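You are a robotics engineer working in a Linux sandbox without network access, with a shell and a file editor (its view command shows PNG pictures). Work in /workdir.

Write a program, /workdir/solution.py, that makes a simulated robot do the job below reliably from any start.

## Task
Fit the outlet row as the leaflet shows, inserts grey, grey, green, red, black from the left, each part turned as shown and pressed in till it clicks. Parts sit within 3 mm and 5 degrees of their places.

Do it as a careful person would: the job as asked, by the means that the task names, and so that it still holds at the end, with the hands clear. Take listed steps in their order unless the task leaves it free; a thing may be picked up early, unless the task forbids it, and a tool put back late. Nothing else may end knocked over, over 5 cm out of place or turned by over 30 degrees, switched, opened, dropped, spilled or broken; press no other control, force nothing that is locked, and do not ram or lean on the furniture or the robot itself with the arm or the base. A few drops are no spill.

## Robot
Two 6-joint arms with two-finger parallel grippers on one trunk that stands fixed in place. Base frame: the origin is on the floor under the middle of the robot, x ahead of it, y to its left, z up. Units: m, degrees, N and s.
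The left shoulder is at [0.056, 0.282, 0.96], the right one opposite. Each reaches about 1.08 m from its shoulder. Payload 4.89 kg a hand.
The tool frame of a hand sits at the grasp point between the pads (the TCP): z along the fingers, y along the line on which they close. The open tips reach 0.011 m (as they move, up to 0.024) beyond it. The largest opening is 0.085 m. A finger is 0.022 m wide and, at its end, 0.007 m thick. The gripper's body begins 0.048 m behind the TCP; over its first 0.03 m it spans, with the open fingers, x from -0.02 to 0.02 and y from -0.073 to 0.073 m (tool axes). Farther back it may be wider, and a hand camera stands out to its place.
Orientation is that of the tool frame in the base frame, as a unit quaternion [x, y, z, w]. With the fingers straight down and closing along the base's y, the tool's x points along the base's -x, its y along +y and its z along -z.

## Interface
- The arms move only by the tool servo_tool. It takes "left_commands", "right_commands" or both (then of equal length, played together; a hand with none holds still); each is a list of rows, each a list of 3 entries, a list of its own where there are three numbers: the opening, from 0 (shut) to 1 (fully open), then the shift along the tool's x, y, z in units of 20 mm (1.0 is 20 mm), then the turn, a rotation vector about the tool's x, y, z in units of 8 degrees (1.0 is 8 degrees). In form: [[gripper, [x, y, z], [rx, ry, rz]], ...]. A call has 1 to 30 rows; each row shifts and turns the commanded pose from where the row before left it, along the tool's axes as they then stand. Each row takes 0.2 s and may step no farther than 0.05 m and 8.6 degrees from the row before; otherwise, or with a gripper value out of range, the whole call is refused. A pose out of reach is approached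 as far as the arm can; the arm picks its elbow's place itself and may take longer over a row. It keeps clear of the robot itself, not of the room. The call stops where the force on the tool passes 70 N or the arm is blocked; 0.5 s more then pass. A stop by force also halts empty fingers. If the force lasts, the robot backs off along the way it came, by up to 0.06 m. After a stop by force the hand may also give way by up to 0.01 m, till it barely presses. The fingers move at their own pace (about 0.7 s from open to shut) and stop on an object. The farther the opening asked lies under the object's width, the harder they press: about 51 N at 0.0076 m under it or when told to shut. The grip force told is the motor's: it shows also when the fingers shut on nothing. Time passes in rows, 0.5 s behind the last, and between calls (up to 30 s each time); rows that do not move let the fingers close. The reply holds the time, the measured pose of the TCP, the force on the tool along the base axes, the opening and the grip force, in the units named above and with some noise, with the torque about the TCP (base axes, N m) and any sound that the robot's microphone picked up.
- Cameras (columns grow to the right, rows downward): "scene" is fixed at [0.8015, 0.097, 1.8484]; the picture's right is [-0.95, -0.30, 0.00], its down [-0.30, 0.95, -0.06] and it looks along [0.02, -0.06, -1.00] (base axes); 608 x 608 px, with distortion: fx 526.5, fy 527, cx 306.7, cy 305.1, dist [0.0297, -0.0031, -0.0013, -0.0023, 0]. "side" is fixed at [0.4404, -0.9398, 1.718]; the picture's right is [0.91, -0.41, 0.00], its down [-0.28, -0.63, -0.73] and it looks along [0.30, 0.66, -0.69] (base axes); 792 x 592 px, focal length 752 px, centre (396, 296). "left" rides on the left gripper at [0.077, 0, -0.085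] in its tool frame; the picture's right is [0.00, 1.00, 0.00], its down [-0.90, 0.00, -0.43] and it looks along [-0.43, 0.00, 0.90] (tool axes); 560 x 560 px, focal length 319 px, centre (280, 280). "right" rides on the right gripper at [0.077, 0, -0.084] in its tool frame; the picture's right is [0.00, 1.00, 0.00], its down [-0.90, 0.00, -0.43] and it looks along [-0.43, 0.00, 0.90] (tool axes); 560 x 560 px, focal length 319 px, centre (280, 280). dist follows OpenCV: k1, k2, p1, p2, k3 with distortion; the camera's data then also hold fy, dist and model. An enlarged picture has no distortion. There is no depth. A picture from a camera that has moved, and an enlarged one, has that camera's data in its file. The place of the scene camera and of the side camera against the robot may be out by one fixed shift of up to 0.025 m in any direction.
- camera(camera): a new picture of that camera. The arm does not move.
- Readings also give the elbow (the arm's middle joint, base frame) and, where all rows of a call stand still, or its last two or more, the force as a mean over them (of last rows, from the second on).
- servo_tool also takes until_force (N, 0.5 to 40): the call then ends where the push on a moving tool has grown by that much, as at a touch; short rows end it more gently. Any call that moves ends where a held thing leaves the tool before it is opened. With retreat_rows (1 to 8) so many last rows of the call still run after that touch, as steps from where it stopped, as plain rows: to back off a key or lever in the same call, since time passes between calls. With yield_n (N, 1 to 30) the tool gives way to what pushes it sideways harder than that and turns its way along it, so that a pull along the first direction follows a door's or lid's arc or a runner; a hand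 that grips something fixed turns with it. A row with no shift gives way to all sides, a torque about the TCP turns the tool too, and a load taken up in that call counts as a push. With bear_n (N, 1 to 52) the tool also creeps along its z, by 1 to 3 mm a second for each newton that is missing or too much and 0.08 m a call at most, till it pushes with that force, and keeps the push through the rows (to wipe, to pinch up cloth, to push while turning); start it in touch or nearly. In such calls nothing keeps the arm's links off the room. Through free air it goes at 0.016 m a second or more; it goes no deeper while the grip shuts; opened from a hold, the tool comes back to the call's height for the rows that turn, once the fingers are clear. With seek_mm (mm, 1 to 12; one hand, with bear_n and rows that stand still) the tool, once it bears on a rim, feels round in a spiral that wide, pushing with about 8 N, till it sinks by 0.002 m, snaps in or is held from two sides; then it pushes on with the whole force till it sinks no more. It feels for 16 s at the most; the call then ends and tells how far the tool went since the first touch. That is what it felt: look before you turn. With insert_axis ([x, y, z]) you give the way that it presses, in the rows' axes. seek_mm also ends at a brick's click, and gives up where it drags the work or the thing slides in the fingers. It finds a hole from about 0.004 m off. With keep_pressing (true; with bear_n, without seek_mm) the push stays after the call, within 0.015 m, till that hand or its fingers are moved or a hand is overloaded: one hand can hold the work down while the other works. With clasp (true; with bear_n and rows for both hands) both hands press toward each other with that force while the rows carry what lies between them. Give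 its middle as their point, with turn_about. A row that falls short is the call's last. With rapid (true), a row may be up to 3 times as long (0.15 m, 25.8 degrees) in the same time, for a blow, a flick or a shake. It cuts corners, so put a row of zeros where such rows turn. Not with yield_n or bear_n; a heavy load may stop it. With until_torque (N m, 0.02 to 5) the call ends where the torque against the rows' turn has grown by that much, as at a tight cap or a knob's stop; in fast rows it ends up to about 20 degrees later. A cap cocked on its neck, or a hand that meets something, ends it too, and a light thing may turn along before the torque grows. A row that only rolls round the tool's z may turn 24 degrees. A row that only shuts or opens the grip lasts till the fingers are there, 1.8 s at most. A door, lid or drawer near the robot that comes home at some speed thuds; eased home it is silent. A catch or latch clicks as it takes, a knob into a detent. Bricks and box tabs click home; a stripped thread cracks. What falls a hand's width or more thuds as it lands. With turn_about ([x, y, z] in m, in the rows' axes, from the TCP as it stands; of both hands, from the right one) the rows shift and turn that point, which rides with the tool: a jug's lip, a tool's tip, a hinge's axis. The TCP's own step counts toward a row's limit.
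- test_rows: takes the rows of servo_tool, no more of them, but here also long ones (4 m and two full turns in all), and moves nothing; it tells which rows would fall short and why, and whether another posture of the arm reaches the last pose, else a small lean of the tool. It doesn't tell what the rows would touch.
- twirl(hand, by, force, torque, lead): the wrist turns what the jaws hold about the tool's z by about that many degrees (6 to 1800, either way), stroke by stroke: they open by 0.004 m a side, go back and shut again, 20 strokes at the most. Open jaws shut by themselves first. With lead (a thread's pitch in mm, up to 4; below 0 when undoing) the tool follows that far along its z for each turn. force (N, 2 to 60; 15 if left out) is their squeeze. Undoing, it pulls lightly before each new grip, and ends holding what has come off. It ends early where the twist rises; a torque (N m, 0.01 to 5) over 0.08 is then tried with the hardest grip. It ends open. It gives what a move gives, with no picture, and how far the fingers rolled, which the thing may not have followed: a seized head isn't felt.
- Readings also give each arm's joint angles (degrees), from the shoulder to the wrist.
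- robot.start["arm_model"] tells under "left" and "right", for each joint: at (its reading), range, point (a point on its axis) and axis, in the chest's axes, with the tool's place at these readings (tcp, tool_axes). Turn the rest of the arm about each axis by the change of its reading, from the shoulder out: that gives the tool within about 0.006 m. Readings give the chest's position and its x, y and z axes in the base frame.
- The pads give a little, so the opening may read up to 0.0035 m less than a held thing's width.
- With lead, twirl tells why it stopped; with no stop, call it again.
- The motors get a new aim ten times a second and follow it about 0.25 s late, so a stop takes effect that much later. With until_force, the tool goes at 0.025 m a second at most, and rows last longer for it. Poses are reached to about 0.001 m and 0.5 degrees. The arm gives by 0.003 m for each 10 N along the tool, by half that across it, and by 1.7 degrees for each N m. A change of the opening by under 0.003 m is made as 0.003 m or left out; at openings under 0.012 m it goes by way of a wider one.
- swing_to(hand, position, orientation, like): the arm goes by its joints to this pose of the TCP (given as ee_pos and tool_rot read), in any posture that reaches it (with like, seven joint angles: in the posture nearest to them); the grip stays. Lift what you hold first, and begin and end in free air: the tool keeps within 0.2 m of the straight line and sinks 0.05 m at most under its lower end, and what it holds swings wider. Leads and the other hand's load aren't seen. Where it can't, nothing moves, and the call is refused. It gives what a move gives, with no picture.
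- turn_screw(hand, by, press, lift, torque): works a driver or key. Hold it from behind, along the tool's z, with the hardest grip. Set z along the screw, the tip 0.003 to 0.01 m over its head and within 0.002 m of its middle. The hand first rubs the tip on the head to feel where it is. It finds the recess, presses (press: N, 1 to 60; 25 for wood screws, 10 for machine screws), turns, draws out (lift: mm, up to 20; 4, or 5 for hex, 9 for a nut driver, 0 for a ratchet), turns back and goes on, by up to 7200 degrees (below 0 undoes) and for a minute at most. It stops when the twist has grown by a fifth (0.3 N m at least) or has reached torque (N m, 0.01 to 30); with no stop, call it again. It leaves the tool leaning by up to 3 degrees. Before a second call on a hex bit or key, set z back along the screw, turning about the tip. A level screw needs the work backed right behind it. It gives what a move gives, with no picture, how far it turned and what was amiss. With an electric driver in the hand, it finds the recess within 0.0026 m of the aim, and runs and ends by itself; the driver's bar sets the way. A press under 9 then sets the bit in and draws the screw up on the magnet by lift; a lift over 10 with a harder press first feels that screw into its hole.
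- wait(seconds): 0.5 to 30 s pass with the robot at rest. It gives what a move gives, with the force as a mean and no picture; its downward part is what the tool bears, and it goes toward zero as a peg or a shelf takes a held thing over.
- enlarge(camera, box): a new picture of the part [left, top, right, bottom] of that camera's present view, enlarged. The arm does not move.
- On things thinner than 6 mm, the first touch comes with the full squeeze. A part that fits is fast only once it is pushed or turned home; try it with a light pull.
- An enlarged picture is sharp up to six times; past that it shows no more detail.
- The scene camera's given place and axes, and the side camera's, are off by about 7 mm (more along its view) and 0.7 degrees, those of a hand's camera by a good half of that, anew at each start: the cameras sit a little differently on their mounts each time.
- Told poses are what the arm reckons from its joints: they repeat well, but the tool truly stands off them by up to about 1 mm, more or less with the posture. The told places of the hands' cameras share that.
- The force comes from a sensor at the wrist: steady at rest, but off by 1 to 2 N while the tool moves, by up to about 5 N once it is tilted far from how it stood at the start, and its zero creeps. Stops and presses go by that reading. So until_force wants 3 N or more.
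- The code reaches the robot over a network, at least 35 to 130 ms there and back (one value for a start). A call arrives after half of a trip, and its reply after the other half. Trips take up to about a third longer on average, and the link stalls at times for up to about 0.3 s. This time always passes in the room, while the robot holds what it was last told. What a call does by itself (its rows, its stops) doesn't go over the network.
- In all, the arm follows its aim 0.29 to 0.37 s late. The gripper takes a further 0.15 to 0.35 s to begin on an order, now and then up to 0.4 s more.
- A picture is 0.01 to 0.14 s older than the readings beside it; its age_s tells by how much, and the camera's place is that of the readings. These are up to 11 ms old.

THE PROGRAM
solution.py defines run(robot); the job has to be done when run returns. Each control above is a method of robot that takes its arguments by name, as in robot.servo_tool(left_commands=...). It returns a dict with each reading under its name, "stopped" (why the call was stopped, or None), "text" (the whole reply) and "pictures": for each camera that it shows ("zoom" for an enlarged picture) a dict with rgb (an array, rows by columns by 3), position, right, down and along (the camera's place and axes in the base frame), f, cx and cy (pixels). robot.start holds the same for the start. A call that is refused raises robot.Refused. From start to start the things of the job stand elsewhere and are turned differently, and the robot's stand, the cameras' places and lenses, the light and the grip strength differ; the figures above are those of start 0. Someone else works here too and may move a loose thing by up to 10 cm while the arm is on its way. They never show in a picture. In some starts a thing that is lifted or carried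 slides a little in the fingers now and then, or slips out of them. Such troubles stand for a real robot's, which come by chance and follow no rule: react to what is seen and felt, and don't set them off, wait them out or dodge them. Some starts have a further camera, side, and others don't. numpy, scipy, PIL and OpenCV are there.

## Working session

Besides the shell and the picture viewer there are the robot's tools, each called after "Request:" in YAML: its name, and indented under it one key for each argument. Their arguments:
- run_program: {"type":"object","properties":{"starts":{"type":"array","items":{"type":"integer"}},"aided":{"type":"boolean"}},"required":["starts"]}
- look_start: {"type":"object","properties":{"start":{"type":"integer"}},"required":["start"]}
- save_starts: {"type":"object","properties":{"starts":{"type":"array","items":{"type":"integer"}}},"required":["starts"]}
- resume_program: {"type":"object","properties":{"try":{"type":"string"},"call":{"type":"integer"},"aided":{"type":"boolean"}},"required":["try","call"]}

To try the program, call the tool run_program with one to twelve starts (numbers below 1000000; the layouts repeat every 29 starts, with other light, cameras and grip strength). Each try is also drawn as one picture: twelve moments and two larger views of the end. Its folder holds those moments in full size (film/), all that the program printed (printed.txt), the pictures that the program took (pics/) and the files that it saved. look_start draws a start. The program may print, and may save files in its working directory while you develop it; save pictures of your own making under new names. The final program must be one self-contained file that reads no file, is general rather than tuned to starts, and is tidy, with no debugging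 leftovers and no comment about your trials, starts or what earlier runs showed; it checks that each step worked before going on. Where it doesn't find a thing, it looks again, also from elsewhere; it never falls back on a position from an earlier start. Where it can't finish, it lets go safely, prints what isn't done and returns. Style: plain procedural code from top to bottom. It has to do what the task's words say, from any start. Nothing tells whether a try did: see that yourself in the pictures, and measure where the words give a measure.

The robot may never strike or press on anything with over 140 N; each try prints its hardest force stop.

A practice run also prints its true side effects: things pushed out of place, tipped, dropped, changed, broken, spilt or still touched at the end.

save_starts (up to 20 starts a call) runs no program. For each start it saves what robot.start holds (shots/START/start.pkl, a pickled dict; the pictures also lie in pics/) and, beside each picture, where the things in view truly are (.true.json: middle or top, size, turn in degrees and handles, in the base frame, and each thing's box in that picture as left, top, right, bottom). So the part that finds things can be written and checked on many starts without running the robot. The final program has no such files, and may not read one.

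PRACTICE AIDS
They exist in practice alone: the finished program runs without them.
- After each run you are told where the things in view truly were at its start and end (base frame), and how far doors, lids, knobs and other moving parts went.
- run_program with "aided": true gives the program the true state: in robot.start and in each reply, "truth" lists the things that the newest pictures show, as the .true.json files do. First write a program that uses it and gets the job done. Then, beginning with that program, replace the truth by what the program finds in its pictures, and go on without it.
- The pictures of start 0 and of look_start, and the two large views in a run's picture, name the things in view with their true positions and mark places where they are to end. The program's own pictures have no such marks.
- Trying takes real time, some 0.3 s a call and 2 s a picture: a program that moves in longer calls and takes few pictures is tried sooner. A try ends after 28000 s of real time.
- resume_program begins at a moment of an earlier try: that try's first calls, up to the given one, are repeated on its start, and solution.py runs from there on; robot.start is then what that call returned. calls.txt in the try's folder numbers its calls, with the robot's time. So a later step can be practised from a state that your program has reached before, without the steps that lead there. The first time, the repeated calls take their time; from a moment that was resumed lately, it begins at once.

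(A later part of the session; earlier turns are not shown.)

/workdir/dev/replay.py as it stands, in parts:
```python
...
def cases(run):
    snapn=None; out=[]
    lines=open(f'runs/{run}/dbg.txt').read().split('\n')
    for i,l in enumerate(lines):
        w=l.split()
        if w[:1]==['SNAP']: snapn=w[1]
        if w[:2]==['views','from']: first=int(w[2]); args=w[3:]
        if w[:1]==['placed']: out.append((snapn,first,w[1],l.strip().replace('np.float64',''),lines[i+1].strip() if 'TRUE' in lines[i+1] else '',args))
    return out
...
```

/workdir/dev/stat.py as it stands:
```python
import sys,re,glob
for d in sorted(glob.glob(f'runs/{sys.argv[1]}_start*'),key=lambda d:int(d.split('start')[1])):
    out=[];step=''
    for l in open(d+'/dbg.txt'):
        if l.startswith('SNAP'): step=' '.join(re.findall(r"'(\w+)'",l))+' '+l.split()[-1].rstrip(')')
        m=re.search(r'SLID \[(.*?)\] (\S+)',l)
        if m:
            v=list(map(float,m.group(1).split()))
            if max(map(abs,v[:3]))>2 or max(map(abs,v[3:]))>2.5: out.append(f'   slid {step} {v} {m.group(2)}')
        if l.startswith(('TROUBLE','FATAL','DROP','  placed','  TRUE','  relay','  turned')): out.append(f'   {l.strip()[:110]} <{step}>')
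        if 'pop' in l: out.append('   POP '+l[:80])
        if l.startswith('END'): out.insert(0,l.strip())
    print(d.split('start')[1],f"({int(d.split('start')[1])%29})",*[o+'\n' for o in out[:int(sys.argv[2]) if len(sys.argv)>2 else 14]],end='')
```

Request:
run_program:
  starts: [119,121,122,123,124,126,132,138,139,140,143,144]

```text
start 119: the program ran to its end; ended at 195 s after 97 calls; force stops 0; side effects: none; picture: runs/037_start119/film.png
truly, at the start (base frame, m): flush box middle [0.949, 0.237, 0.762], turned -89.0 degrees; flush box middle [0.696, 0.091, 0.762], turned -81.0 degrees; flush box middle [0.708, 0.0, 0.762], turned -90.0 degrees; flush box middle [0.681, -0.103, 0.762], turned -86.0 degrees; flush box middle [0.951, -0.276, 0.762], turned -83.0 degrees; power insert middle [0.727, 0.28, 0.758], turned -16.0 degrees; power insert middle [0.814, 0.426, 0.758], turned -50.0 degrees; charger insert middle [0.838, 0.311, 0.758], turned -102.0 degrees; aerial insert middle [0.978, 0.365, 0.761], turned 41.0 degrees; data insert middle [0.678, 0.4, 0.758], turned -76.0 degrees; network jack middle [0.826, -0.095, 0.748], turned -99.0 degrees; network jack middle [0.769, -0.288, 0.748], turned -75.0 degrees; five-way frame middle [0.951, -0.009, 0.746], turned -89.0 degrees; power cover middle [0.699, -0.392, 0.747], turned -51.0 degrees; power cover middle [0.825, -0.28, 0.747], turned -1.0 degrees; charger cover middle [0.688, -0.304, 0.747], turned -92.0 degrees
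truly, at the end (base frame, m): flush box middle [0.949, 0.237, 0.762], turned -89.0 degrees; flush box middle [0.696, 0.091, 0.762], turned -81.0 degrees; flush box middle [0.708, 0.0, 0.762], turned -90.0 degrees; flush box middle [0.681, -0.103, 0.762], turned -86.0 degrees; flush box middle [0.951, -0.276, 0.762], turned -83.0 degrees; power insert middle [0.727, 0.28, 0.758], turned -16.0 degrees; power insert middle [0.814, 0.426, 0.758], turned -50.0 degrees; charger insert middle [0.838, 0.311, 0.758], turned -102.0 degrees; aerial insert middle [0.978, 0.365, 0.761], turned 41.0 degrees; data insert middle [0.678, 0.4, 0.758], turned -76.0 degrees; network jack middle [0.826, -0.083, 0.747], turned -87.0 degrees; network jack middle [0.769, -0.288, 0.748], turned -75.0 degrees; five-way frame middle [0.951, -0.009, 0.746], turned -89.0 degrees; power cover middle [0.699, -0.392, 0.747], turned -51.0 degrees; power cover middle [0.825, -0.28, 0.747], turned -1.0 degrees; charger cover middle [0.688, -0.304, 0.747], turned -92.0 degrees
Not fitted: box, box, box, box, box, grey insert, grey insert, green insert, red insert, black insert, jack, jack, frame, grey cover, grey cover, green cover, red cover, black cover.

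start 121: the program ran to its end; ended at 969 s after 556 calls; force stops 0; side effects: none; picture: runs/037_start121/film.png
truly, at the start (base frame, m): flush box middle [0.979, 0.281, 0.762], turned -88.0 degrees; flush box middle [0.692, 0.1, 0.762], turned -93.0 degrees; flush box middle [0.684, 0.002, 0.762], turned -97.0 degrees; flush box middle [0.666, -0.115, 0.762], turned -84.0 degrees; flush box middle [0.959, -0.27, 0.762], turned -80.0 degrees; power insert middle [0.681, 0.245, 0.758], turned 6.0 degrees; power insert middle [0.85, 0.432, 0.758], turned -95.0 degrees; charger insert middle [0.812, 0.275, 0.758], turned -77.0 degrees; aerial insert middle [0.946, 0.38, 0.761], turned 14.0 degrees; data insert middle [0.686, 0.393, 0.758], turned -86.0 degrees; network jack middle [0.792, -0.228, 0.748], turned -71.0 degrees; network jack middle [0.816, -0.15, 0.748], turned -85.0 degrees; five-way frame middle [0.938, 0.009, 0.746], turned -90.0 degrees; power cover middle [0.744, -0.391, 0.747], turned -118.0 degrees; power cover middle [0.801, -0.301, 0.747], turned 5.0 degrees; charger cover middle [0.685, -0.292, 0.747], turned -80.0 degrees
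truly, at the end (base frame, m): flush box middle [0.82, 0.142, 0.772], turned -90.0 degrees; flush box middle [0.82, 0.071, 0.772], turned -90.0 degrees; flush box middle [0.82, 0.0, 0.772], turned -90.0 degrees; flush box middle [0.82, -0.071, 0.772], turned -90.0 degrees; flush box middle [0.82, -0.142, 0.772], turned -90.0 degrees; power insert middle [0.82, 0.142, 0.786], turned -90.0 degrees; power insert middle [0.82, 0.071, 0.786], turned -90.0 degrees; charger insert middle [0.82, 0.0, 0.786], turned -91.0 degrees; aerial insert middle [0.82, -0.071, 0.789], turned -90.0 degrees; data insert middle [0.82, -0.142, 0.786], turned -90.0 degrees; network jack middle [0.82, -0.132, 0.807], turned -90.0 degrees; network jack middle [0.82, -0.153, 0.807], turned -90.0 degrees; five-way frame middle [0.82, 0.0, 0.803], turned -90.0 degrees; power cover middle [0.82, 0.071, 0.805], turned -90.0 degrees; power cover middle [0.82, 0.142, 0.805], turned -90.0 degrees; charger cover middle [0.82, 0.0, 0.805], turned -91.0 degrees
The row is complete: every part clicked home.

start 122: the program ran to its end; ended at 868 s after 520 calls; force stops 0; side effects: none; picture: runs/037_start122/film.png
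truly, at the start (base frame, m): flush box middle [0.94, 0.265, 0.762], turned -95.0 degrees; flush box middle [0.709, 0.101, 0.762], turned -98.0 degrees; flush box middle [0.704, -0.01, 0.762], turned -93.0 degrees; flush box middle [0.676, -0.109, 0.762], turned -93.0 degrees; flush box middle [0.961, -0.278, 0.762], turned -86.0 degrees; power insert middle [0.694, 0.216, 0.758], turned -30.0 degrees; power insert middle [0.819, 0.38, 0.758], turned -75.0 degrees; charger insert middle [0.831, 0.271, 0.758], turned -96.0 degrees; aerial insert middle [0.965, 0.377, 0.761], turned -3.0 degrees; data insert middle [0.687, 0.394, 0.758], turned -114.0 degrees; network jack middle [0.821, -0.082, 0.748], turned -95.0 degrees; network jack middle [0.688, -0.217, 0.748], turned -59.0 degrees; five-way frame middle [0.946, -0.02, 0.746], turned -90.0 degrees; power cover middle [0.733, -0.4, 0.747], turned -61.0 degrees; power cover middle [0.849, -0.26, 0.747], turned -32.0 degrees; charger cover middle [0.704, -0.316, 0.747], turned -93.0 degrees
truly, at the end (base frame, m): flush box middle [0.82, 0.142, 0.772], turned -90.0 degrees; flush box middle [0.82, 0.071, 0.772], turned -90.0 degrees; flush box middle [0.82, 0.0, 0.772], turned -90.0 degrees; flush box middle [0.82, -0.071, 0.772], turned -90.0 degrees; flush box middle [0.82, -0.142, 0.772], turned -90.0 degrees; power insert middle [0.82, 0.142, 0.786], turned -90.0 degrees; power insert middle [0.82, 0.071, 0.786], turned -90.0 degrees; charger insert middle [0.82, 0.0, 0.786], turned -90.0 degrees; aerial insert middle [0.82, -0.071, 0.789], turned -90.0 degrees; data insert middle [0.82, -0.142, 0.786], turned -90.0 degrees; network jack middle [0.82, -0.132, 0.807], turned -90.0 degrees; network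 jack middle [0.82, -0.153, 0.807], turned -90.0 degrees; five-way frame middle [0.82, 0.0, 0.803], turned -90.0 degrees; power cover middle [0.82, 0.071, 0.805], turned -90.0 degrees; power cover middle [0.82, 0.142, 0.805], turned -90.0 degrees; charger cover middle [0.82, 0.0, 0.805], turned -90.0 degrees
The row is complete: every part clicked home.

start 123: the program ran to its end; ended at 994 s after 609 calls; force stops 0; side effects: none; picture: runs/037_start123/film.png
truly, at the start (base frame, m): flush box middle [0.929, 0.284, 0.762], turned -94.0 degrees; flush box middle [0.68, 0.085, 0.762], turned -92.0 degrees; flush box middle [0.696, -0.004, 0.762], turned -86.0 degrees; flush box middle [0.686, -0.104, 0.762], turned -75.0 degrees; flush box middle [1.017, -0.263, 0.762], turned -116.0 degrees; power insert middle [0.713, 0.207, 0.758], turned -9.0 degrees; power insert middle [0.818, 0.431, 0.758], turned -101.0 degrees; charger insert middle [0.815, 0.288, 0.758], turned -101.0 degrees; aerial insert middle [0.966, 0.396, 0.761], turned 9.0 degrees; data insert middle [0.695, 0.395, 0.758], turned -88.0 degrees; network jack middle [0.729, -0.187, 0.748], turned -98.0 degrees; network jack middle [0.658, -0.205, 0.748], turned -64.0 degrees; five-way frame middle [0.951, -0.008, 0.746], turned -91.0 degrees; power cover middle [0.671, -0.42, 0.747], turned -95.0 degrees; power cover middle [0.842, -0.301, 0.747], turned 4.0 degrees; charger cover middle [0.681, -0.287, 0.747], turned -62.0 degrees
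truly, at the end (base frame, m): flush box middle [0.82, 0.142, 0.772], turned -90.0 degrees; flush box middle [0.82, 0.071, 0.772], turned -90.0 degrees; flush box middle [0.82, 0.0, 0.772], turned -90.0 degrees; flush box middle [0.82, -0.071, 0.772], turned -90.0 degrees; flush box middle [0.82, -0.142, 0.772], turned -90.0 degrees; power insert middle [0.82, 0.142, 0.786], turned -90.0 degrees; power insert middle [0.82, 0.071, 0.786], turned -90.0 degrees; charger insert middle [0.82, 0.0, 0.786], turned -90.0 degrees; aerial insert middle [0.82, -0.071, 0.789], turned -90.0 degrees; data insert middle [0.82, -0.142, 0.786], turned -90.0 degrees; network jack middle [0.82, -0.132, 0.807], turned -90.0 degrees; network jack middle [0.82, -0.153, 0.807], turned -90.0 degrees; five-way frame middle [0.82, 0.0, 0.803], turned -90.0 degrees; power cover middle [0.82, 0.071, 0.805], turned -90.0 degrees; power cover middle [0.82, 0.142, 0.805], turned -90.0 degrees; charger cover middle [0.82, 0.0, 0.805], turned -90.0 degrees
The row is complete: every part clicked home.

start 124: the program ran to its end; ended at 1031 s after 597 calls; force stops 0; side effects: none; picture: runs/037_start124/film.png
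truly, at the start (base frame, m): flush box middle [0.929, 0.286, 0.762], turned -96.0 degrees; flush box middle [0.698, 0.111, 0.762], turned -73.0 degrees; flush box middle [0.686, 0.01, 0.762], turned -82.0 degrees; flush box middle [0.688, -0.095, 0.762], turned -87.0 degrees; flush box middle [0.938, -0.254, 0.762], turned -91.0 degrees; power insert middle [0.699, 0.232, 0.758], turned -1.0 degrees; power insert middle [0.813, 0.431, 0.758], turned -103.0 degrees; charger insert middle [0.826, 0.301, 0.758], turned -66.0 degrees; aerial insert middle [1.045, 0.285, 0.761], turned 33.0 degrees; data insert middle [0.698, 0.361, 0.758], turned -95.0 degrees; network jack middle [0.714, -0.18, 0.748], turned -61.0 degrees; network jack middle [0.647, -0.159, 0.748], turned -99.0 degrees; five-way frame middle [0.947, 0.008, 0.746], turned -88.0 degrees; power cover middle [0.735, -0.416, 0.747], turned -114.0 degrees; power cover middle [0.814, -0.297, 0.747], turned 6.0 degrees; charger cover middle [0.69, -0.289, 0.747], turned -57.0 degrees
truly, at the end (base frame, m): flush box middle [0.82, 0.142, 0.772], turned -90.0 degrees; flush box middle [0.82, 0.071, 0.772], turned -90.0 degrees; flush box middle [0.82, 0.0, 0.772], turned -90.0 degrees; flush box middle [0.82, -0.071, 0.772], turned -90.0 degrees; flush box middle [0.82, -0.142, 0.772], turned -90.0 degrees; power insert middle [0.82, 0.142, 0.786], turned -90.0 degrees; power insert middle [0.82, 0.071, 0.786], turned -90.0 degrees; charger insert middle [0.82, 0.0, 0.786], turned -90.0 degrees; aerial insert middle [0.82, -0.071, 0.789], turned -90.0 degrees; data insert middle [0.82, -0.142, 0.786], turned -90.0 degrees; network jack middle [0.82, -0.132, 0.807], turned -90.0 degrees; network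 jack middle [0.82, -0.153, 0.807], turned -90.0 degrees; five-way frame middle [0.82, 0.0, 0.803], turned -90.0 degrees; power cover middle [0.82, 0.071, 0.805], turned -90.0 degrees; power cover middle [0.82, 0.142, 0.805], turned -90.0 degrees; charger cover middle [0.82, 0.0, 0.805], turned -91.0 degrees
The row is complete: every part clicked home.

start 126: the program ran to its end; ended at 850 s after 503 calls; force stops 0; side effects: none; picture: runs/037_start126/film.png
truly, at the start (base frame, m): flush box middle [0.943, 0.244, 0.762], turned -110.0 degrees; flush box middle [0.69, 0.148, 0.762], turned -100.0 degrees; flush box middle [0.706, -0.013, 0.762], turned -89.0 degrees; flush box middle [0.673, -0.106, 0.762], turned -97.0 degrees; flush box middle [0.955, -0.264, 0.762], turned -93.0 degrees; power insert middle [0.693, 0.261, 0.758], turned -11.0 degrees; power insert middle [0.836, 0.409, 0.758], turned -95.0 degrees; charger insert middle [0.809, 0.234, 0.758], turned -118.0 degrees; aerial insert middle [0.95, 0.357, 0.761], turned 12.0 degrees; data insert middle [0.71, 0.404, 0.758], turned -117.0 degrees; network jack middle [0.647, -0.184, 0.748], turned -82.0 degrees; network jack middle [0.699, -0.203, 0.748], turned -102.0 degrees; five-way frame middle [0.946, -0.011, 0.746], turned -88.0 degrees; power cover middle [0.795, -0.409, 0.747], turned -100.0 degrees; power cover middle [0.852, -0.288, 0.747], turned -5.0 degrees; charger cover middle [0.748, -0.288, 0.747], turned -79.0 degrees
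truly, at the end (base frame, m): flush box middle [0.82, 0.142, 0.772], turned -90.0 degrees; flush box middle [0.82, 0.071, 0.772], turned -90.0 degrees; flush box middle [0.82, 0.0, 0.772], turned -90.0 degrees; flush box middle [0.82, -0.071, 0.772], turned -90.0 degrees; flush box middle [0.82, -0.142, 0.772], turned -90.0 degrees; power insert middle [0.82, 0.142, 0.786], turned -90.0 degrees; power insert middle [0.82, 0.071, 0.786], turned -90.0 degrees; charger insert middle [0.82, 0.0, 0.786], turned -90.0 degrees; aerial insert middle [0.82, -0.071, 0.789], turned -91.0 degrees; data insert middle [0.82, -0.142, 0.786], turned -90.0 degrees; network jack middle [0.82, -0.132, 0.807], turned -90.0 degrees; network jack middle [0.82, -0.153, 0.807], turned -91.0 degrees; five-way frame middle [0.82, 0.0, 0.803], turned -90.0 degrees; power cover middle [0.82, 0.071, 0.805], turned -90.0 degrees; power cover middle [0.82, 0.142, 0.805], turned -90.0 degrees; charger cover middle [0.82, 0.0, 0.805], turned -90.0 degrees
The row is complete: every part clicked home.

start 132: the program ran to its end; ended at 1329 s after 772 calls; force stops 0; side effects: none; picture: runs/037_start132/film.png
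truly, at the start (base frame, m): flush box middle [0.935, 0.273, 0.762], turned -57.0 degrees; flush box middle [0.692, 0.138, 0.762], turned -103.0 degrees; flush box middle [0.696, -0.005, 0.762], turned -111.0 degrees; flush box middle [0.685, -0.108, 0.762], turned -98.0 degrees; flush box middle [0.942, -0.264, 0.762], turned -110.0 degrees; power insert middle [0.7, 0.24, 0.758], turned 6.0 degrees; power insert middle [0.887, 0.423, 0.758], turned -76.0 degrees; charger insert middle [0.832, 0.264, 0.758], turned -86.0 degrees; aerial insert middle [1.05, 0.244, 0.761], turned -13.0 degrees; data insert middle [0.712, 0.41, 0.758], turned -109.0 degrees; network jack middle [0.823, -0.228, 0.748], turned -120.0 degrees; network jack middle [0.72, -0.225, 0.748], turned -112.0 degrees; five-way frame middle [0.942, -0.001, 0.746], turned -91.0 degrees; power cover middle [0.721, -0.432, 0.747], turned -87.0 degrees; power cover middle [0.839, -0.315, 0.747], turned 12.0 degrees; charger cover middle [0.698, -0.295, 0.747], turned -119.0 degrees
truly, at the end (base frame, m): flush box middle [0.82, 0.142, 0.772], turned -90.0 degrees; flush box middle [0.82, 0.071, 0.772], turned -90.0 degrees; flush box middle [0.82, 0.0, 0.772], turned -90.0 degrees; flush box middle [0.82, -0.071, 0.772], turned -90.0 degrees; flush box middle [0.82, -0.142, 0.772], turned -90.0 degrees; power insert middle [0.82, 0.142, 0.786], turned -90.0 degrees; power insert middle [0.82, 0.071, 0.786], turned -91.0 degrees; charger insert middle [0.82, 0.0, 0.786], turned -90.0 degrees; aerial insert middle [0.82, -0.071, 0.789], turned -90.0 degrees; data insert middle [0.82, -0.142, 0.786], turned -90.0 degrees; network jack middle [0.82, -0.132, 0.807], turned -90.0 degrees; network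 jack middle [0.82, -0.153, 0.807], turned -90.0 degrees; five-way frame middle [0.82, 0.0, 0.803], turned -90.0 degrees; power cover middle [0.82, 0.071, 0.805], turned -90.0 degrees; power cover middle [0.82, 0.142, 0.805], turned -90.0 degrees; charger cover middle [0.82, 0.0, 0.805], turned -90.0 degrees
The row is complete: every part clicked home.

start 138: the program ran to its end; ended at 961 s after 561 calls; force stops 0; side effects: none; picture: runs/037_start138/film.png
truly, at the start (base frame, m): flush box middle [0.922, 0.28, 0.762], turned -96.0 degrees; flush box middle [0.701, 0.106, 0.762], turned -88.0 degrees; flush box middle [0.677, 0.0, 0.762], turned -116.0 degrees; flush box middle [0.708, -0.105, 0.762], turned -86.0 degrees; flush box middle [0.955, -0.285, 0.762], turned -87.0 degrees; power insert middle [0.714, 0.235, 0.758], turned 25.0 degrees; power insert middle [0.842, 0.372, 0.758], turned -87.0 degrees; charger insert middle [0.831, 0.267, 0.758], turned -90.0 degrees; aerial insert middle [1.048, 0.312, 0.761], turned -25.0 degrees; data insert middle [0.719, 0.367, 0.758], turned -114.0 degrees; network jack middle [0.732, -0.171, 0.748], turned -57.0 degrees; network jack middle [0.699, -0.221, 0.748], turned -101.0 degrees; five-way frame middle [0.941, 0.01, 0.746], turned -90.0 degrees; power cover middle [0.73, -0.433, 0.747], turned -108.0 degrees; power cover middle [0.836, -0.278, 0.747], turned -25.0 degrees; charger cover middle [0.741, -0.305, 0.747], turned -87.0 degrees
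truly, at the end (base frame, m): flush box middle [0.82, 0.142, 0.772], turned -90.0 degrees; flush box middle [0.82, 0.071, 0.772], turned -90.0 degrees; flush box middle [0.82, 0.0, 0.772], turned -90.0 degrees; flush box middle [0.82, -0.071, 0.772], turned -90.0 degrees; flush box middle [0.82, -0.142, 0.772], turned -90.0 degrees; power insert middle [0.82, 0.142, 0.786], turned -90.0 degrees; power insert middle [0.82, 0.071, 0.786], turned -90.0 degrees; charger insert middle [0.82, 0.0, 0.786], turned -90.0 degrees; aerial insert middle [0.82, -0.071, 0.789], turned -90.0 degrees; data insert middle [0.82, -0.142, 0.786], turned -90.0 degrees; network jack middle [0.82, -0.132, 0.807], turned -91.0 degrees; network jack middle [0.82, -0.153, 0.807], turned -90.0 degrees; five-way frame middle [0.82, 0.0, 0.803], turned -90.0 degrees; power cover middle [0.82, 0.071, 0.805], turned -91.0 degrees; power cover middle [0.82, 0.142, 0.805], turned -90.0 degrees; charger cover middle [0.82, 0.0, 0.805], turned -91.0 degrees
The row is complete: every part clicked home.

start 139: the program ran to its end; ended at 891 s after 536 calls; force stops 0; side effects: none; picture: runs/037_start139/film.png
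truly, at the start (base frame, m): flush box middle [0.915, 0.241, 0.762], turned -73.0 degrees; flush box middle [0.703, 0.113, 0.762], turned -107.0 degrees; flush box middle [0.707, 0.001, 0.762], turned -78.0 degrees; flush box middle [0.706, -0.118, 0.762], turned -91.0 degrees; flush box middle [0.998, -0.276, 0.762], turned -91.0 degrees; power insert middle [0.671, 0.221, 0.758], turned -8.0 degrees; power insert middle [0.862, 0.406, 0.758], turned -76.0 degrees; charger insert middle [0.783, 0.255, 0.758], turned -84.0 degrees; aerial insert middle [0.96, 0.363, 0.761], turned -2.0 degrees; data insert middle [0.694, 0.384, 0.758], turned -57.0 degrees; network jack middle [0.824, -0.133, 0.748], turned -87.0 degrees; network jack middle [0.707, -0.193, 0.748], turned -80.0 degrees; five-way frame middle [0.937, -0.015, 0.746], turned -91.0 degrees; power cover middle [0.821, -0.448, 0.747], turned -82.0 degrees; power cover middle [0.784, -0.309, 0.747], turned -7.0 degrees; charger cover middle [0.677, -0.289, 0.747], turned -69.0 degrees
truly, at the end (base frame, m): flush box middle [0.82, 0.142, 0.772], turned -90.0 degrees; flush box middle [0.82, 0.071, 0.772], turned -90.0 degrees; flush box middle [0.82, 0.0, 0.772], turned -90.0 degrees; flush box middle [0.82, -0.071, 0.772], turned -90.0 degrees; flush box middle [0.82, -0.142, 0.772], turned -90.0 degrees; power insert middle [0.82, 0.142, 0.786], turned -90.0 degrees; power insert middle [0.82, 0.071, 0.786], turned -90.0 degrees; charger insert middle [0.82, 0.0, 0.786], turned -90.0 degrees; aerial insert middle [0.82, -0.071, 0.789], turned -90.0 degrees; data insert middle [0.82, -0.142, 0.786], turned -90.0 degrees; network jack middle [0.82, -0.132, 0.807], turned -90.0 degrees; network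 jack middle [0.82, -0.153, 0.807], turned -89.0 degrees; five-way frame middle [0.82, 0.0, 0.803], turned -90.0 degrees; power cover middle [0.82, 0.071, 0.805], turned -90.0 degrees; power cover middle [0.82, 0.142, 0.805], turned -90.0 degrees; charger cover middle [0.82, 0.0, 0.805], turned -90.0 degrees
The row is complete: every part clicked home.

start 140: the program ran to its end; ended at 1184 s after 625 calls; force stops 0; side effects: none; picture: runs/037_start140/film.png
truly, at the start (base frame, m): flush box middle [0.864, 0.247, 0.762], turned -110.0 degrees; flush box middle [0.706, 0.089, 0.762], turned -96.0 degrees; flush box middle [0.665, -0.015, 0.762], turned -84.0 degrees; flush box middle [0.696, -0.113, 0.762], turned -82.0 degrees; flush box middle [0.919, -0.255, 0.762], turned -83.0 degrees; power insert middle [0.718, 0.303, 0.758], turned 1.0 degrees; power insert middle [0.818, 0.374, 0.758], turned -95.0 degrees; charger insert middle [0.697, 0.205, 0.758], turned -77.0 degrees; aerial insert middle [0.919, 0.362, 0.761], turned 9.0 degrees; data insert middle [0.676, 0.414, 0.758], turned -74.0 degrees; network jack middle [0.813, -0.132, 0.748], turned -94.0 degrees; network jack middle [0.708, -0.233, 0.748], turned -72.0 degrees; five-way frame middle [0.938, -0.013, 0.746], turned -89.0 degrees; power cover middle [0.717, -0.405, 0.747], turned -65.0 degrees; power cover middle [0.828, -0.319, 0.747], turned -26.0 degrees; charger cover middle [0.711, -0.307, 0.747], turned -112.0 degrees
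truly, at the end (base frame, m): flush box middle [0.82, 0.142, 0.772], turned -90.0 degrees; flush box middle [0.82, 0.0, 0.772], turned -90.0 degrees; flush box middle [0.82, 0.071, 0.772], turned -90.0 degrees; flush box middle [0.82, -0.071, 0.772], turned -90.0 degrees; flush box middle [0.82, -0.142, 0.772], turned -90.0 degrees; power insert middle [0.82, 0.142, 0.786], turned -90.0 degrees; power insert middle [0.82, 0.071, 0.786], turned 90.0 degrees; charger insert middle [0.82, 0.0, 0.786], turned -90.0 degrees; aerial insert middle [0.82, -0.071, 0.789], turned -90.0 degrees; data insert middle [0.82, -0.142, 0.786], turned -90.0 degrees; network jack middle [0.82, -0.132, 0.807], turned -89.0 degrees; network jack middle [0.82, -0.153, 0.807], turned -90.0 degrees; five-way frame middle [0.82, 0.0, 0.803], turned -90.0 degrees; power cover middle [0.82, 0.073, 0.814], turned -90.0 degrees; power cover middle [0.82, 0.142, 0.805], turned -90.0 degrees; charger cover middle [0.711, -0.307, 0.747], turned -112.0 degrees
Not fitted: grey cover, green cover, red cover, black cover.

start 143: the program ran to its end; ended at 1148 s after 640 calls; force stops 0; side effects: none; picture: runs/037_start143/film.png
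truly, at the start (base frame, m): flush box middle [0.965, 0.264, 0.762], turned -110.0 degrees; flush box middle [0.691, 0.098, 0.762], turned -92.0 degrees; flush box middle [0.667, 0.006, 0.762], turned -94.0 degrees; flush box middle [0.672, -0.092, 0.762], turned -91.0 degrees; flush box middle [0.944, -0.245, 0.762], turned -87.0 degrees; power insert middle [0.681, 0.209, 0.758], turned 7.0 degrees; power insert middle [0.86, 0.413, 0.758], turned -75.0 degrees; charger insert middle [0.796, 0.273, 0.758], turned -78.0 degrees; aerial insert middle [0.967, 0.398, 0.761], turned -15.0 degrees; data insert middle [0.693, 0.365, 0.758], turned -106.0 degrees; network jack middle [0.735, -0.122, 0.748], turned -87.0 degrees; network jack middle [0.641, -0.18, 0.748], turned -88.0 degrees; five-way frame middle [0.95, 0.017, 0.746], turned -89.0 degrees; power cover middle [0.733, -0.407, 0.747], turned -109.0 degrees; power cover middle [0.854, -0.309, 0.747], turned -32.0 degrees; charger cover middle [0.74, -0.302, 0.747], turned -119.0 degrees
truly, at the end (base frame, m): flush box middle [0.82, 0.142, 0.772], turned -90.0 degrees; flush box middle [0.82, 0.071, 0.772], turned -90.0 degrees; flush box middle [0.82, 0.0, 0.772], turned -90.0 degrees; flush box middle [0.82, -0.071, 0.772], turned -90.0 degrees; flush box middle [0.82, -0.142, 0.772], turned -90.0 degrees; power insert middle [0.82, 0.142, 0.786], turned -90.0 degrees; power insert middle [0.82, 0.071, 0.786], turned -90.0 degrees; charger insert middle [0.82, 0.0, 0.786], turned -90.0 degrees; aerial insert middle [0.82, -0.071, 0.789], turned -90.0 degrees; data insert middle [0.82, -0.142, 0.786], turned 90.0 degrees; network jack middle [0.82, -0.153, 0.807], turned -90.0 degrees; network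 jack middle [0.82, -0.132, 0.807], turned -89.0 degrees; five-way frame middle [0.82, 0.0, 0.803], turned -90.0 degrees; power cover middle [0.82, 0.071, 0.805], turned -90.0 degrees; power cover middle [0.82, 0.142, 0.805], turned -90.0 degrees; charger cover middle [0.82, 0.0, 0.805], turned -90.0 degrees
The row is complete: every part clicked home.

start 144: the program ran to its end; ended at 933 s after 565 calls; force stops 0; side effects: none; picture: runs/037_start144/film.png
truly, at the start (base frame, m): flush box middle [0.934, 0.249, 0.762], turned -69.0 degrees; flush box middle [0.694, 0.121, 0.762], turned -114.0 degrees; flush box middle [0.674, -0.01, 0.762], turned -96.0 degrees; flush box middle [0.689, -0.102, 0.762], turned -86.0 degrees; flush box middle [1.005, -0.268, 0.762], turned -58.0 degrees; power insert middle [0.722, 0.298, 0.758], turned 12.0 degrees; power insert middle [0.846, 0.381, 0.758], turned -65.0 degrees; charger insert middle [0.837, 0.264, 0.758], turned -92.0 degrees; aerial insert middle [0.963, 0.405, 0.761], turned 6.0 degrees; data insert middle [0.718, 0.408, 0.758], turned -80.0 degrees; network jack middle [0.726, -0.191, 0.748], turned -71.0 degrees; network jack middle [0.647, -0.245, 0.748], turned -73.0 degrees; five-way frame middle [0.935, 0.004, 0.746], turned -89.0 degrees; power cover middle [0.704, -0.375, 0.747], turned -94.0 degrees; power cover middle [0.814, -0.273, 0.747], turned -4.0 degrees; charger cover middle [0.729, -0.294, 0.747], turned -88.0 degrees
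truly, at the end (base frame, m): flush box middle [0.82, 0.142, 0.772], turned -90.0 degrees; flush box middle [0.82, 0.071, 0.772], turned -90.0 degrees; flush box middle [0.82, 0.0, 0.772], turned -90.0 degrees; flush box middle [0.82, -0.071, 0.772], turned -90.0 degrees; flush box middle [0.82, -0.142, 0.772], turned -90.0 degrees; power insert middle [0.82, 0.142, 0.786], turned -90.0 degrees; power insert middle [0.82, 0.071, 0.786], turned -90.0 degrees; charger insert middle [0.82, 0.0, 0.786], turned -90.0 degrees; aerial insert middle [0.82, -0.071, 0.789], turned -90.0 degrees; data insert middle [0.82, -0.142, 0.786], turned -90.0 degrees; network jack middle [0.82, -0.132, 0.807], turned -89.0 degrees; network jack middle [0.82, -0.153, 0.807], turned -90.0 degrees; five-way frame middle [0.82, 0.0, 0.803], turned -90.0 degrees; power cover middle [0.82, 0.071, 0.805], turned -90.0 degrees; power cover middle [0.82, 0.142, 0.805], turned -90.0 degrees; charger cover middle [0.82, 0.0, 0.805], turned -89.0 degrees
The row is complete: every part clicked home.
```

```bash
cd /workdir; python dev/stat.py 037 12 | sed 's/np.float64//g'; echo; sed 's/np.float64//g' runs/037_start119/dbg.txt | tail -32 | cut -c1-200
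```

```text
119 (3) END 0 fitted
    TROUBLE 71 37 the jack under the panel is out of sight <box 0.0>
    placed jack ('[826.1 -83.1 747.1]', 91, (739.3)) <box 0.0>
    placed jack ('[826.0 -82.8 747.1]', 91, (739.5)) <box 0.0>
    TROUBLE 94 47 the jack has tipped over and cannot be got at <box 0.0>
    TROUBLE 94 47 the jack has tipped over and cannot be got at <box 0.0>
    TROUBLE 94 47 the jack has tipped over and cannot be got at <box 0.0>
    TROUBLE 94 47 the jack has tipped over and cannot be got at <box 0.0>
    TROUBLE 94 47 the jack has tipped over and cannot be got at <box 0.0>
    TROUBLE 94 47 the jack has tipped over and cannot be got at <box 0.0>
    TROUBLE 94 47 the jack has tipped over and cannot be got at <box 0.0>
121 (5) END 18 fitted
122 (6) END 18 fitted
123 (7) END 18 fitted
    TROUBLE 254 65 the insert is not where it was <insert green 0.0>
    placed insert ('[895.9 286.0 757.7]', 1, (739.1)) <insert green 0.0>
    placed insert ('[895.7 286.2 758.3]', 0, (739.9)) <insert green 0.0>
    TROUBLE 563 120 the cover slipped out of the fingers <cover black 142.0>
    placed cover ('[815.7 -427.9 746.6]', 0, (739.9)) <cover black 142.0>
    placed cover ('[815.7 -427.8 746.4]', 0, (739.6)) <cover black 142.0>
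124 (8) END 18 fitted
    relay left 30 [75.0 -120.0 0.0] <insert red 71.0>
    TROUBLE 281 67 the insert slipped out of the fingers <insert red 71.0>
    placed insert ('[1044.7 285.1 757.3]', 0, (738.8)) <insert red 71.0>
    placed insert ('[1045.1 285.2 757.3]', 0, (738.8)) <insert red 71.0>
    relay left 30 [75.0 -120.0 0.0] <insert red 71.0>
    TROUBLE 515 108 the cover slipped out of the fingers <cover black 142.0>
    placed cover ('[793.5 -285.4 747.1]', 0, (740.3)) <cover black 142.0>
    placed cover ('[793.5 -285.6 747.0]', 0, (740.2)) <cover black 142.0>
    TROUBLE 545 119 the cover slipped out of the fingers <cover black 142.0>
    placed cover ('[818.8 -140.8 816.3]', 1, (808.9)) <cover black 142.0>
    placed cover ('[818.9 -141.0 815.8]', 0, (808.9)) <cover black 142.0>
126 (10) END 18 fitted
    TROUBLE 328 75 the jack did not click <jack 131.5>
    relay right 15 [75.0 -120.0 0.0] <cover red 71.0>
132 (16) END 18 fitted
    relay left 25 [75.0 -120.0 0.0] <insert red 71.0>
    relay right 15 [135.0 -120.0 0.0] <jack 131.5>
    TROUBLE 396 88 the frame is not where it was <frame 0.0>
    placed frame ('[942.4 -0.4 746.6]', 0, (740.3)) <frame 0.0>
    placed frame ('[942.4 -0.5 746.6]', 0, (740.3)) <frame 0.0>
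    placed frame ('[941.1 -0.4 745.4]', 1, (738.3)) <frame 0.0>
    placed frame ('[941.1 -0.3 745.3]', 0, (738.8)) <frame 0.0>
    placed frame ('[940.8 -0.2 745.6]', 0, (739.4)) <frame 0.0>
    placed frame ('[941.0 -0.2 745.4]', 0, (738.9)) <frame 0.0>
    placed frame ('[856.1 -10.1 824.6]', 52, (787.7)) <frame 0.0>
    placed frame ('[837.9 -3.8 841.0]', 48, (804.7)) <frame 0.0>
138 (22) END 18 fitted
    TROUBLE 115 43 the box is not where it was <box 71.0>
    placed box ('[659.4 -33.8 761.7]', 1, (739.3)) <box 71.0>
    placed box ('[659.5 -33.6 761.7]', 0, (739.6)) <box 71.0>
    relay right 25 [135.0 -120.0 0.0] <jack 131.5>
    slid cover grey -142.0 [0.2, -1.2, 0.3, -3.5, 0.0, 0.1] 0.87
139 (23) END 18 fitted
    slid insert grey -142.0 [-0.4, -0.8, -3.6, -0.4, 0.0, -0.0] 0.71
    slid insert red 71.0 [-0.4, -0.9, -3.8, -0.8, -0.0, 0.1] 0.8
    slid cover green 0.0 [0.4, 0.7, -4.1, -0.8, 0.0, 0.0] 0.87
140 (24) END 14 fitted
    TROUBLE 183 51 the fingers did not close on the box <box 142.0>
    placed box ('[931.8 -308.4 761.8]', 0, (739.5)) <box 142.0>
    placed box ('[931.7 -308.3 762.0]', 0, (739.9)) <box 142.0>
    TROUBLE 261 69 the insert slipped out of the fingers <insert grey -71.0>
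    placed insert ('[819.2 362.4 758.1]', 0, (739.6)) <insert grey -71.0>
    placed insert ('[819.2 362.6 758.4]', 1, (739.8)) <insert grey -71.0>
    TROUBLE 290 80 the insert slipped out of the fingers <insert grey -71.0>
    placed insert ('[812.2 351.1 758.0]', 0, (739.5)) <insert grey -71.0>
    placed insert ('[812.3 351.0 758.1]', 0, (739.7)) <insert grey -71.0>
    slid insert red 71.0 [-0.4, 0.1, -4.1, -0.8, 0.0, -0.0] 0.83
    TROUBLE 385 103 the insert slipped out of the fingers <insert black 142.0>
143 (27) END 18 fitted
    TROUBLE 73 41 the box is not where it was <box 0.0>
    placed box ('[698.0 5.1 762.1]', 0, (739.9)) <box 0.0>
    placed box ('[698.1 4.9 761.7]', 0, (739.7)) <box 0.0>
    TROUBLE 201 66 the box slipped out of the fingers <box 142.0>
    placed box ('[945.6 -245.3 762.8]', 0, (740.7)) <box 142.0>
    placed box ('[945.6 -245.3 762.7]', 0, (740.5)) <box 142.0>
    TROUBLE 365 98 the insert slipped out of the fingers <insert black 142.0>
    placed insert ('[710.9 375.0 758.2]', 0, (739.7)) <insert black 142.0>
    placed insert ('[710.9 374.8 758.5]', 0, (740.1)) <insert black 142.0>
    TROUBLE 441 115 the jack did not click <jack 131.5>
    relay right 20 [75.0 -120.0 0.0] <cover red 71.0>
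144 (28) END 18 fitted
    slid box 71.0 [-0.3, 0.1, -4.0, 0.5, 0.0, -0.1] 1.0
    relay right 20 [135.0 -120.0 0.0] <jack 131.5>
    TROUBLE 416 87 the fingers did not close on the cover <cover grey -71.0>
    placed cover ('[664.9 -453.2 746.9]', 1, (739.5)) <cover grey -71.0>
    placed cover ('[664.9 -453.1 746.8]', 0, (740.0)) <cover grey -71.0>
    TROUBLE 490 106 the cover slipped out of the fingers <cover red 71.0>
    placed cover ('[913.2 -305.8 746.6]', 0, (739.9)) <cover red 71.0>
    placed cover ('[913.2 -305.7 746.9]', 0, (740.1)) <cover red 71.0>

  dragged [0.0 -0.5 8.6 0.0 -0.0 -0.2]
  inspect right jack None [826.6 -80.1 739.9] yaw 3.1 [0.08 0.  ] [0.]
TROUBLE 71 37 the jack under the panel is out of sight
SNAP 72 ('box', None, 0.0)
  blob [824.1 -78.8 756.3] [(26, 0.69, 91), (25, 0.69, 92), (25, 0.69, 91), (19, 0.63, 90), (18, 0.63, 90)]
  blob [836.1 -78.8 748.3] [(19, 0.65, 69), (16, 0.61, 114), (15, 0.62, 69), (15, 0.61, 67), (14, 0.61, 69)]
  blob [820.1 -82.8 772.3] [(0, 0.44, 66), (-1, 0.44, 149), (-1, 0.44, 112), (-1, 0.44, 106), (-2, 0.43, 139)]
  blob [828.1 -90.8 748.3] [(22, 0.66, 91), (21, 0.64, 91), (19, 0.63, 91), (17, 0.63, 90), (16, 0.62, 79)]
  blob [812.1 -90.8 780.3] [(-9, 0.34, 139), (-11, 0.34, 83), (-12, 0.3, 148), (-12, 0.31, 91), (-13, 0.32, 116)]
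  blob [812.1 -74.8 780.3] [(-2, 0.43, 104), (-5, 0.39, 92), (-6, 0.39, 105), (-6, 0.38, 66), (-6, 0.38, 104)]
  blob [700.1 -190.8 828.3] [(0, 0.0, 165), (0, 0.0, 180), (0, 0.0, 165), (0, 0.0, 0), (0, 0.0, 60)]
  blob [700.1 49.2 820.3] [(6, 0.22, 84), (6, 0.22, 84), (6, 0.22, 84), (6, 0.22, 84), (6, 0.23, 84)]
  blob [932.1 -190.8 836.3] [(1, 0.02, 105), (1, 0.02, 105), (1, 0.02, 105), (1, 0.01, 104), (1, 0.02, 105)]
  blob [932.1 -178.8 836.3] [(4, 0.13, 139), (3, 0.16, 118), (2, 0.13, 139), (2, 0.1, 139), (2, 0.11, 139)]
  placed jack ('[826.1 -83.1 747.1]', 91, (739.3))
  blob [826.1 -83.1 747.1] [(34, 0.64, 91), (33, 0.63, 91), (32, 0.63, 91), (32, 0.63, 90), (31, 0.62, 90)]
  placed jack ('[826.0 -82.8 747.1]', 91, (739.5))
  inspect right jack None [767.1 -276.1 739.9] yaw 16.3 [0.43 0.  ] [0.33]
TROUBLE 94 47 the jack has tipped over and cannot be got at
SNAP 94 ('box', None, 0.0)
TROUBLE 94 47 the jack has tipped over and cannot be got at
SNAP 94 ('box', None, 0.0)
TROUBLE 94 47 the jack has tipped over and cannot be got at
SNAP 94 ('box', None, 0.0)
TROUBLE 94 47 the jack has tipped over and cannot be got at
SNAP 94 ('box', None, 0.0)
TROUBLE 94 47 the jack has tipped over and cannot be got at
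SNAP 94 ('box', None, 0.0)
TROUBLE 94 47 the jack has tipped over and cannot be got at
SNAP 94 ('box', None, 0.0)
TROUBLE 94 47 the jack has tipped over and cannot be got at
END 0 fitted
```

```bash
cd /workdir; sed 's/np.float64//g' runs/037_start119/dbg.txt | grep -n -B8 -A3 "TROUBLE 71" | cut -c1-200; echo; sed 's/np.float64//g' runs/037_start140/dbg.txt | grep -v blob | sed -n "/TROUBLE 385/,\$p" | grep -n -A75 "'cover', 'grey', -71" | cut -c1-170 | head -90; grep -h "drag" runs/037_start1{21,22,39,40}/dbg.txt | head -20
```

```text
17-  inspect right box None [950.7 -276.2 740.0] yaw 6.7 [0.95 1.  ] []
18-  inspect right cover grey [699.1 -391.3 739.9] yaw -50.6 [1.   0.96 1.  ] [2.46]
19-  inspect right cover red [973.7 -369.1 739.8] yaw -61.3 [1.   0.83 1.  ] [2.17]
20-  inspect right cover black [862.6 -358.9 739.9] yaw -17.5 [1.   0.75 1.  ] [2.]
21-SNAP 64 ('box', None, 0.0)
22-  drag right -0.4 [-5.9 25.2 -0.4] 9.46
23-  dragged [0.0 -0.5 8.6 0.0 -0.0 -0.2]
24-  inspect right jack None [826.6 -80.1 739.9] yaw 3.1 [0.08 0.  ] [0.]
25:TROUBLE 71 37 the jack under the panel is out of sight
26-SNAP 72 ('box', None, 0.0)
27-  blob [824.1 -78.8 756.3] [(26, 0.69, 91), (25, 0.69, 92), (25, 0.69, 91), (19, 0.63, 90), (18, 0.63, 90)]
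28-  blob [836.1 -78.8 748.3] [(19, 0.65, 69), (16, 0.61, 114), (15, 0.62, 69), (15, 0.61, 67), (14, 0.61, 69)]

89:SNAP 558 ('cover', 'grey', -71.0)
90-  direct right 0 [715.8 -405.0 767.5] yaw 25.4
91-  inspect right cover grey [716.3 -405.0 740.2] yaw -64.7 [1. 1. 1.] [2.5]
92-  gripped 54.8 17.7 [-0.0 0.4 -0.5]
93-   567 993s r [820.1 71.4 856.3] e [0.5 0.4 0.2] [-0.0 -0.1 0.0] F [-0.4 -0.3 -0.5] w 50.4 0 stopped in row 15 (right hand): the held thing left the tool; the commande
94-TROUBLE 567 138 the cover slipped out of the fingers
95:SNAP 568 ('cover', 'grey', -71.0)
96-  placed cover False
97-  placed cover ('[1027.0 -36.8 773.7]', 52, (743.8))
98-  placed cover False
99-  placed cover ('[1006.4 122.4 827.8]', 44, (802.7))
100-  placed cover ('[1024.0 141.6 809.4]', 47, (778.3))
101-  inspect left cover grey [1053.6 169.8 739.9] yaw -98.7 [0.54 0.   1.  ] [1.54]
102-  roll left 47 -> 30 [1011.1 155.2 829.9] yaw -16.6 tilt [-19.3 26.2] -> [680.3 157.7 775.7] yaw -90.1 tilt [0.1 40.5]
103-  gripped 52.0 0.0 [-0.0 0.4 0.2]
104-TROUBLE 606 154 the fingers did not close on the cover
105:SNAP 607 ('cover', 'grey', -71.0)
106-  placed cover ('[1072.6 155.4 769.0]', 137, (741.3))
107-  placed cover ('[1065.6 134.3 791.5]', 137, (761.5))
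108-  inspect left cover grey [1053.3 173.8 739.9] yaw -1.1 [0.5  0.08 1.  ] [1.58]
109-TROUBLE 621 161 the cover has tipped over and cannot be got at
110:SNAP 622 ('cover', 'grey', -71.0)
111-TROUBLE 622 161 the cover has tipped over and cannot be got at
112:SNAP 622 ('cover', 'grey', -71.0)
113-TROUBLE 622 161 the cover has tipped over and cannot be got at
114:SNAP 622 ('cover', 'grey', -71.0)
115-TROUBLE 622 161 the cover has tipped over and cannot be got at
116:SNAP 622 ('cover', 'grey', -71.0)
117-TROUBLE 622 161 the cover has tipped over and cannot be got at
118:SNAP 622 ('cover', 'grey', -71.0)
119-TROUBLE 622 161 the cover has tipped over and cannot be got at
120-END 14 fitted
  drag right -0.0 [4.8 6.6 -0.0] -5.17
  dragged [-0.8 -0.1 -0.2 0.1 -0.1 -0.0]
  drag right -0.0 [-1.0 2.0 -0.0] 0.01
  dragged [-0.4 -0.9 -0.1 0.1 -0.2 0.1]
  drag left -0.5 [0.0 0.0 0.0] 0.78
  dragged [-0.0 -0.0 0.2 -0.0 -0.1 -0.0]
  drag right 0.1 [0.0 0.0 0.0] -1.39
  dragged [-0.3 -0.1 0.1 -0.7 -0.0 -0.0]
  drag right -0.4 [-2.5 11.0 -0.4] 4.61
  dragged [1.1 -1.6 -0.2 0.3 -0.2 -0.3]
  drag left -0.3 [0.0 0.0 0.0] -0.56
  dragged [0.1 0.0 0.2 0.0 -0.6 0.0]
  drag right -0.4 [0.0 0.0 0.0] -0.66
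  dragged [-0.4 0.1 0.1 0.0 -0.2 0.3]
  drag right 0.0 [0.0 0.0 0.0] -0.46
  dragged [-0.1 -0.1 0.1 -0.1 -0.0 -0.1]
  drag right -0.2 [-4.1 -8.8 -0.0] -2.83
  dragged [-0.1 -0.3 -0.1 -0.2 0.5 0.0]
  drag right 0.5 [0.0 0.0 0.0] 0.62
  dragged [-0.1 0.1 0.0 -0.0 -0.1 -0.2]
```

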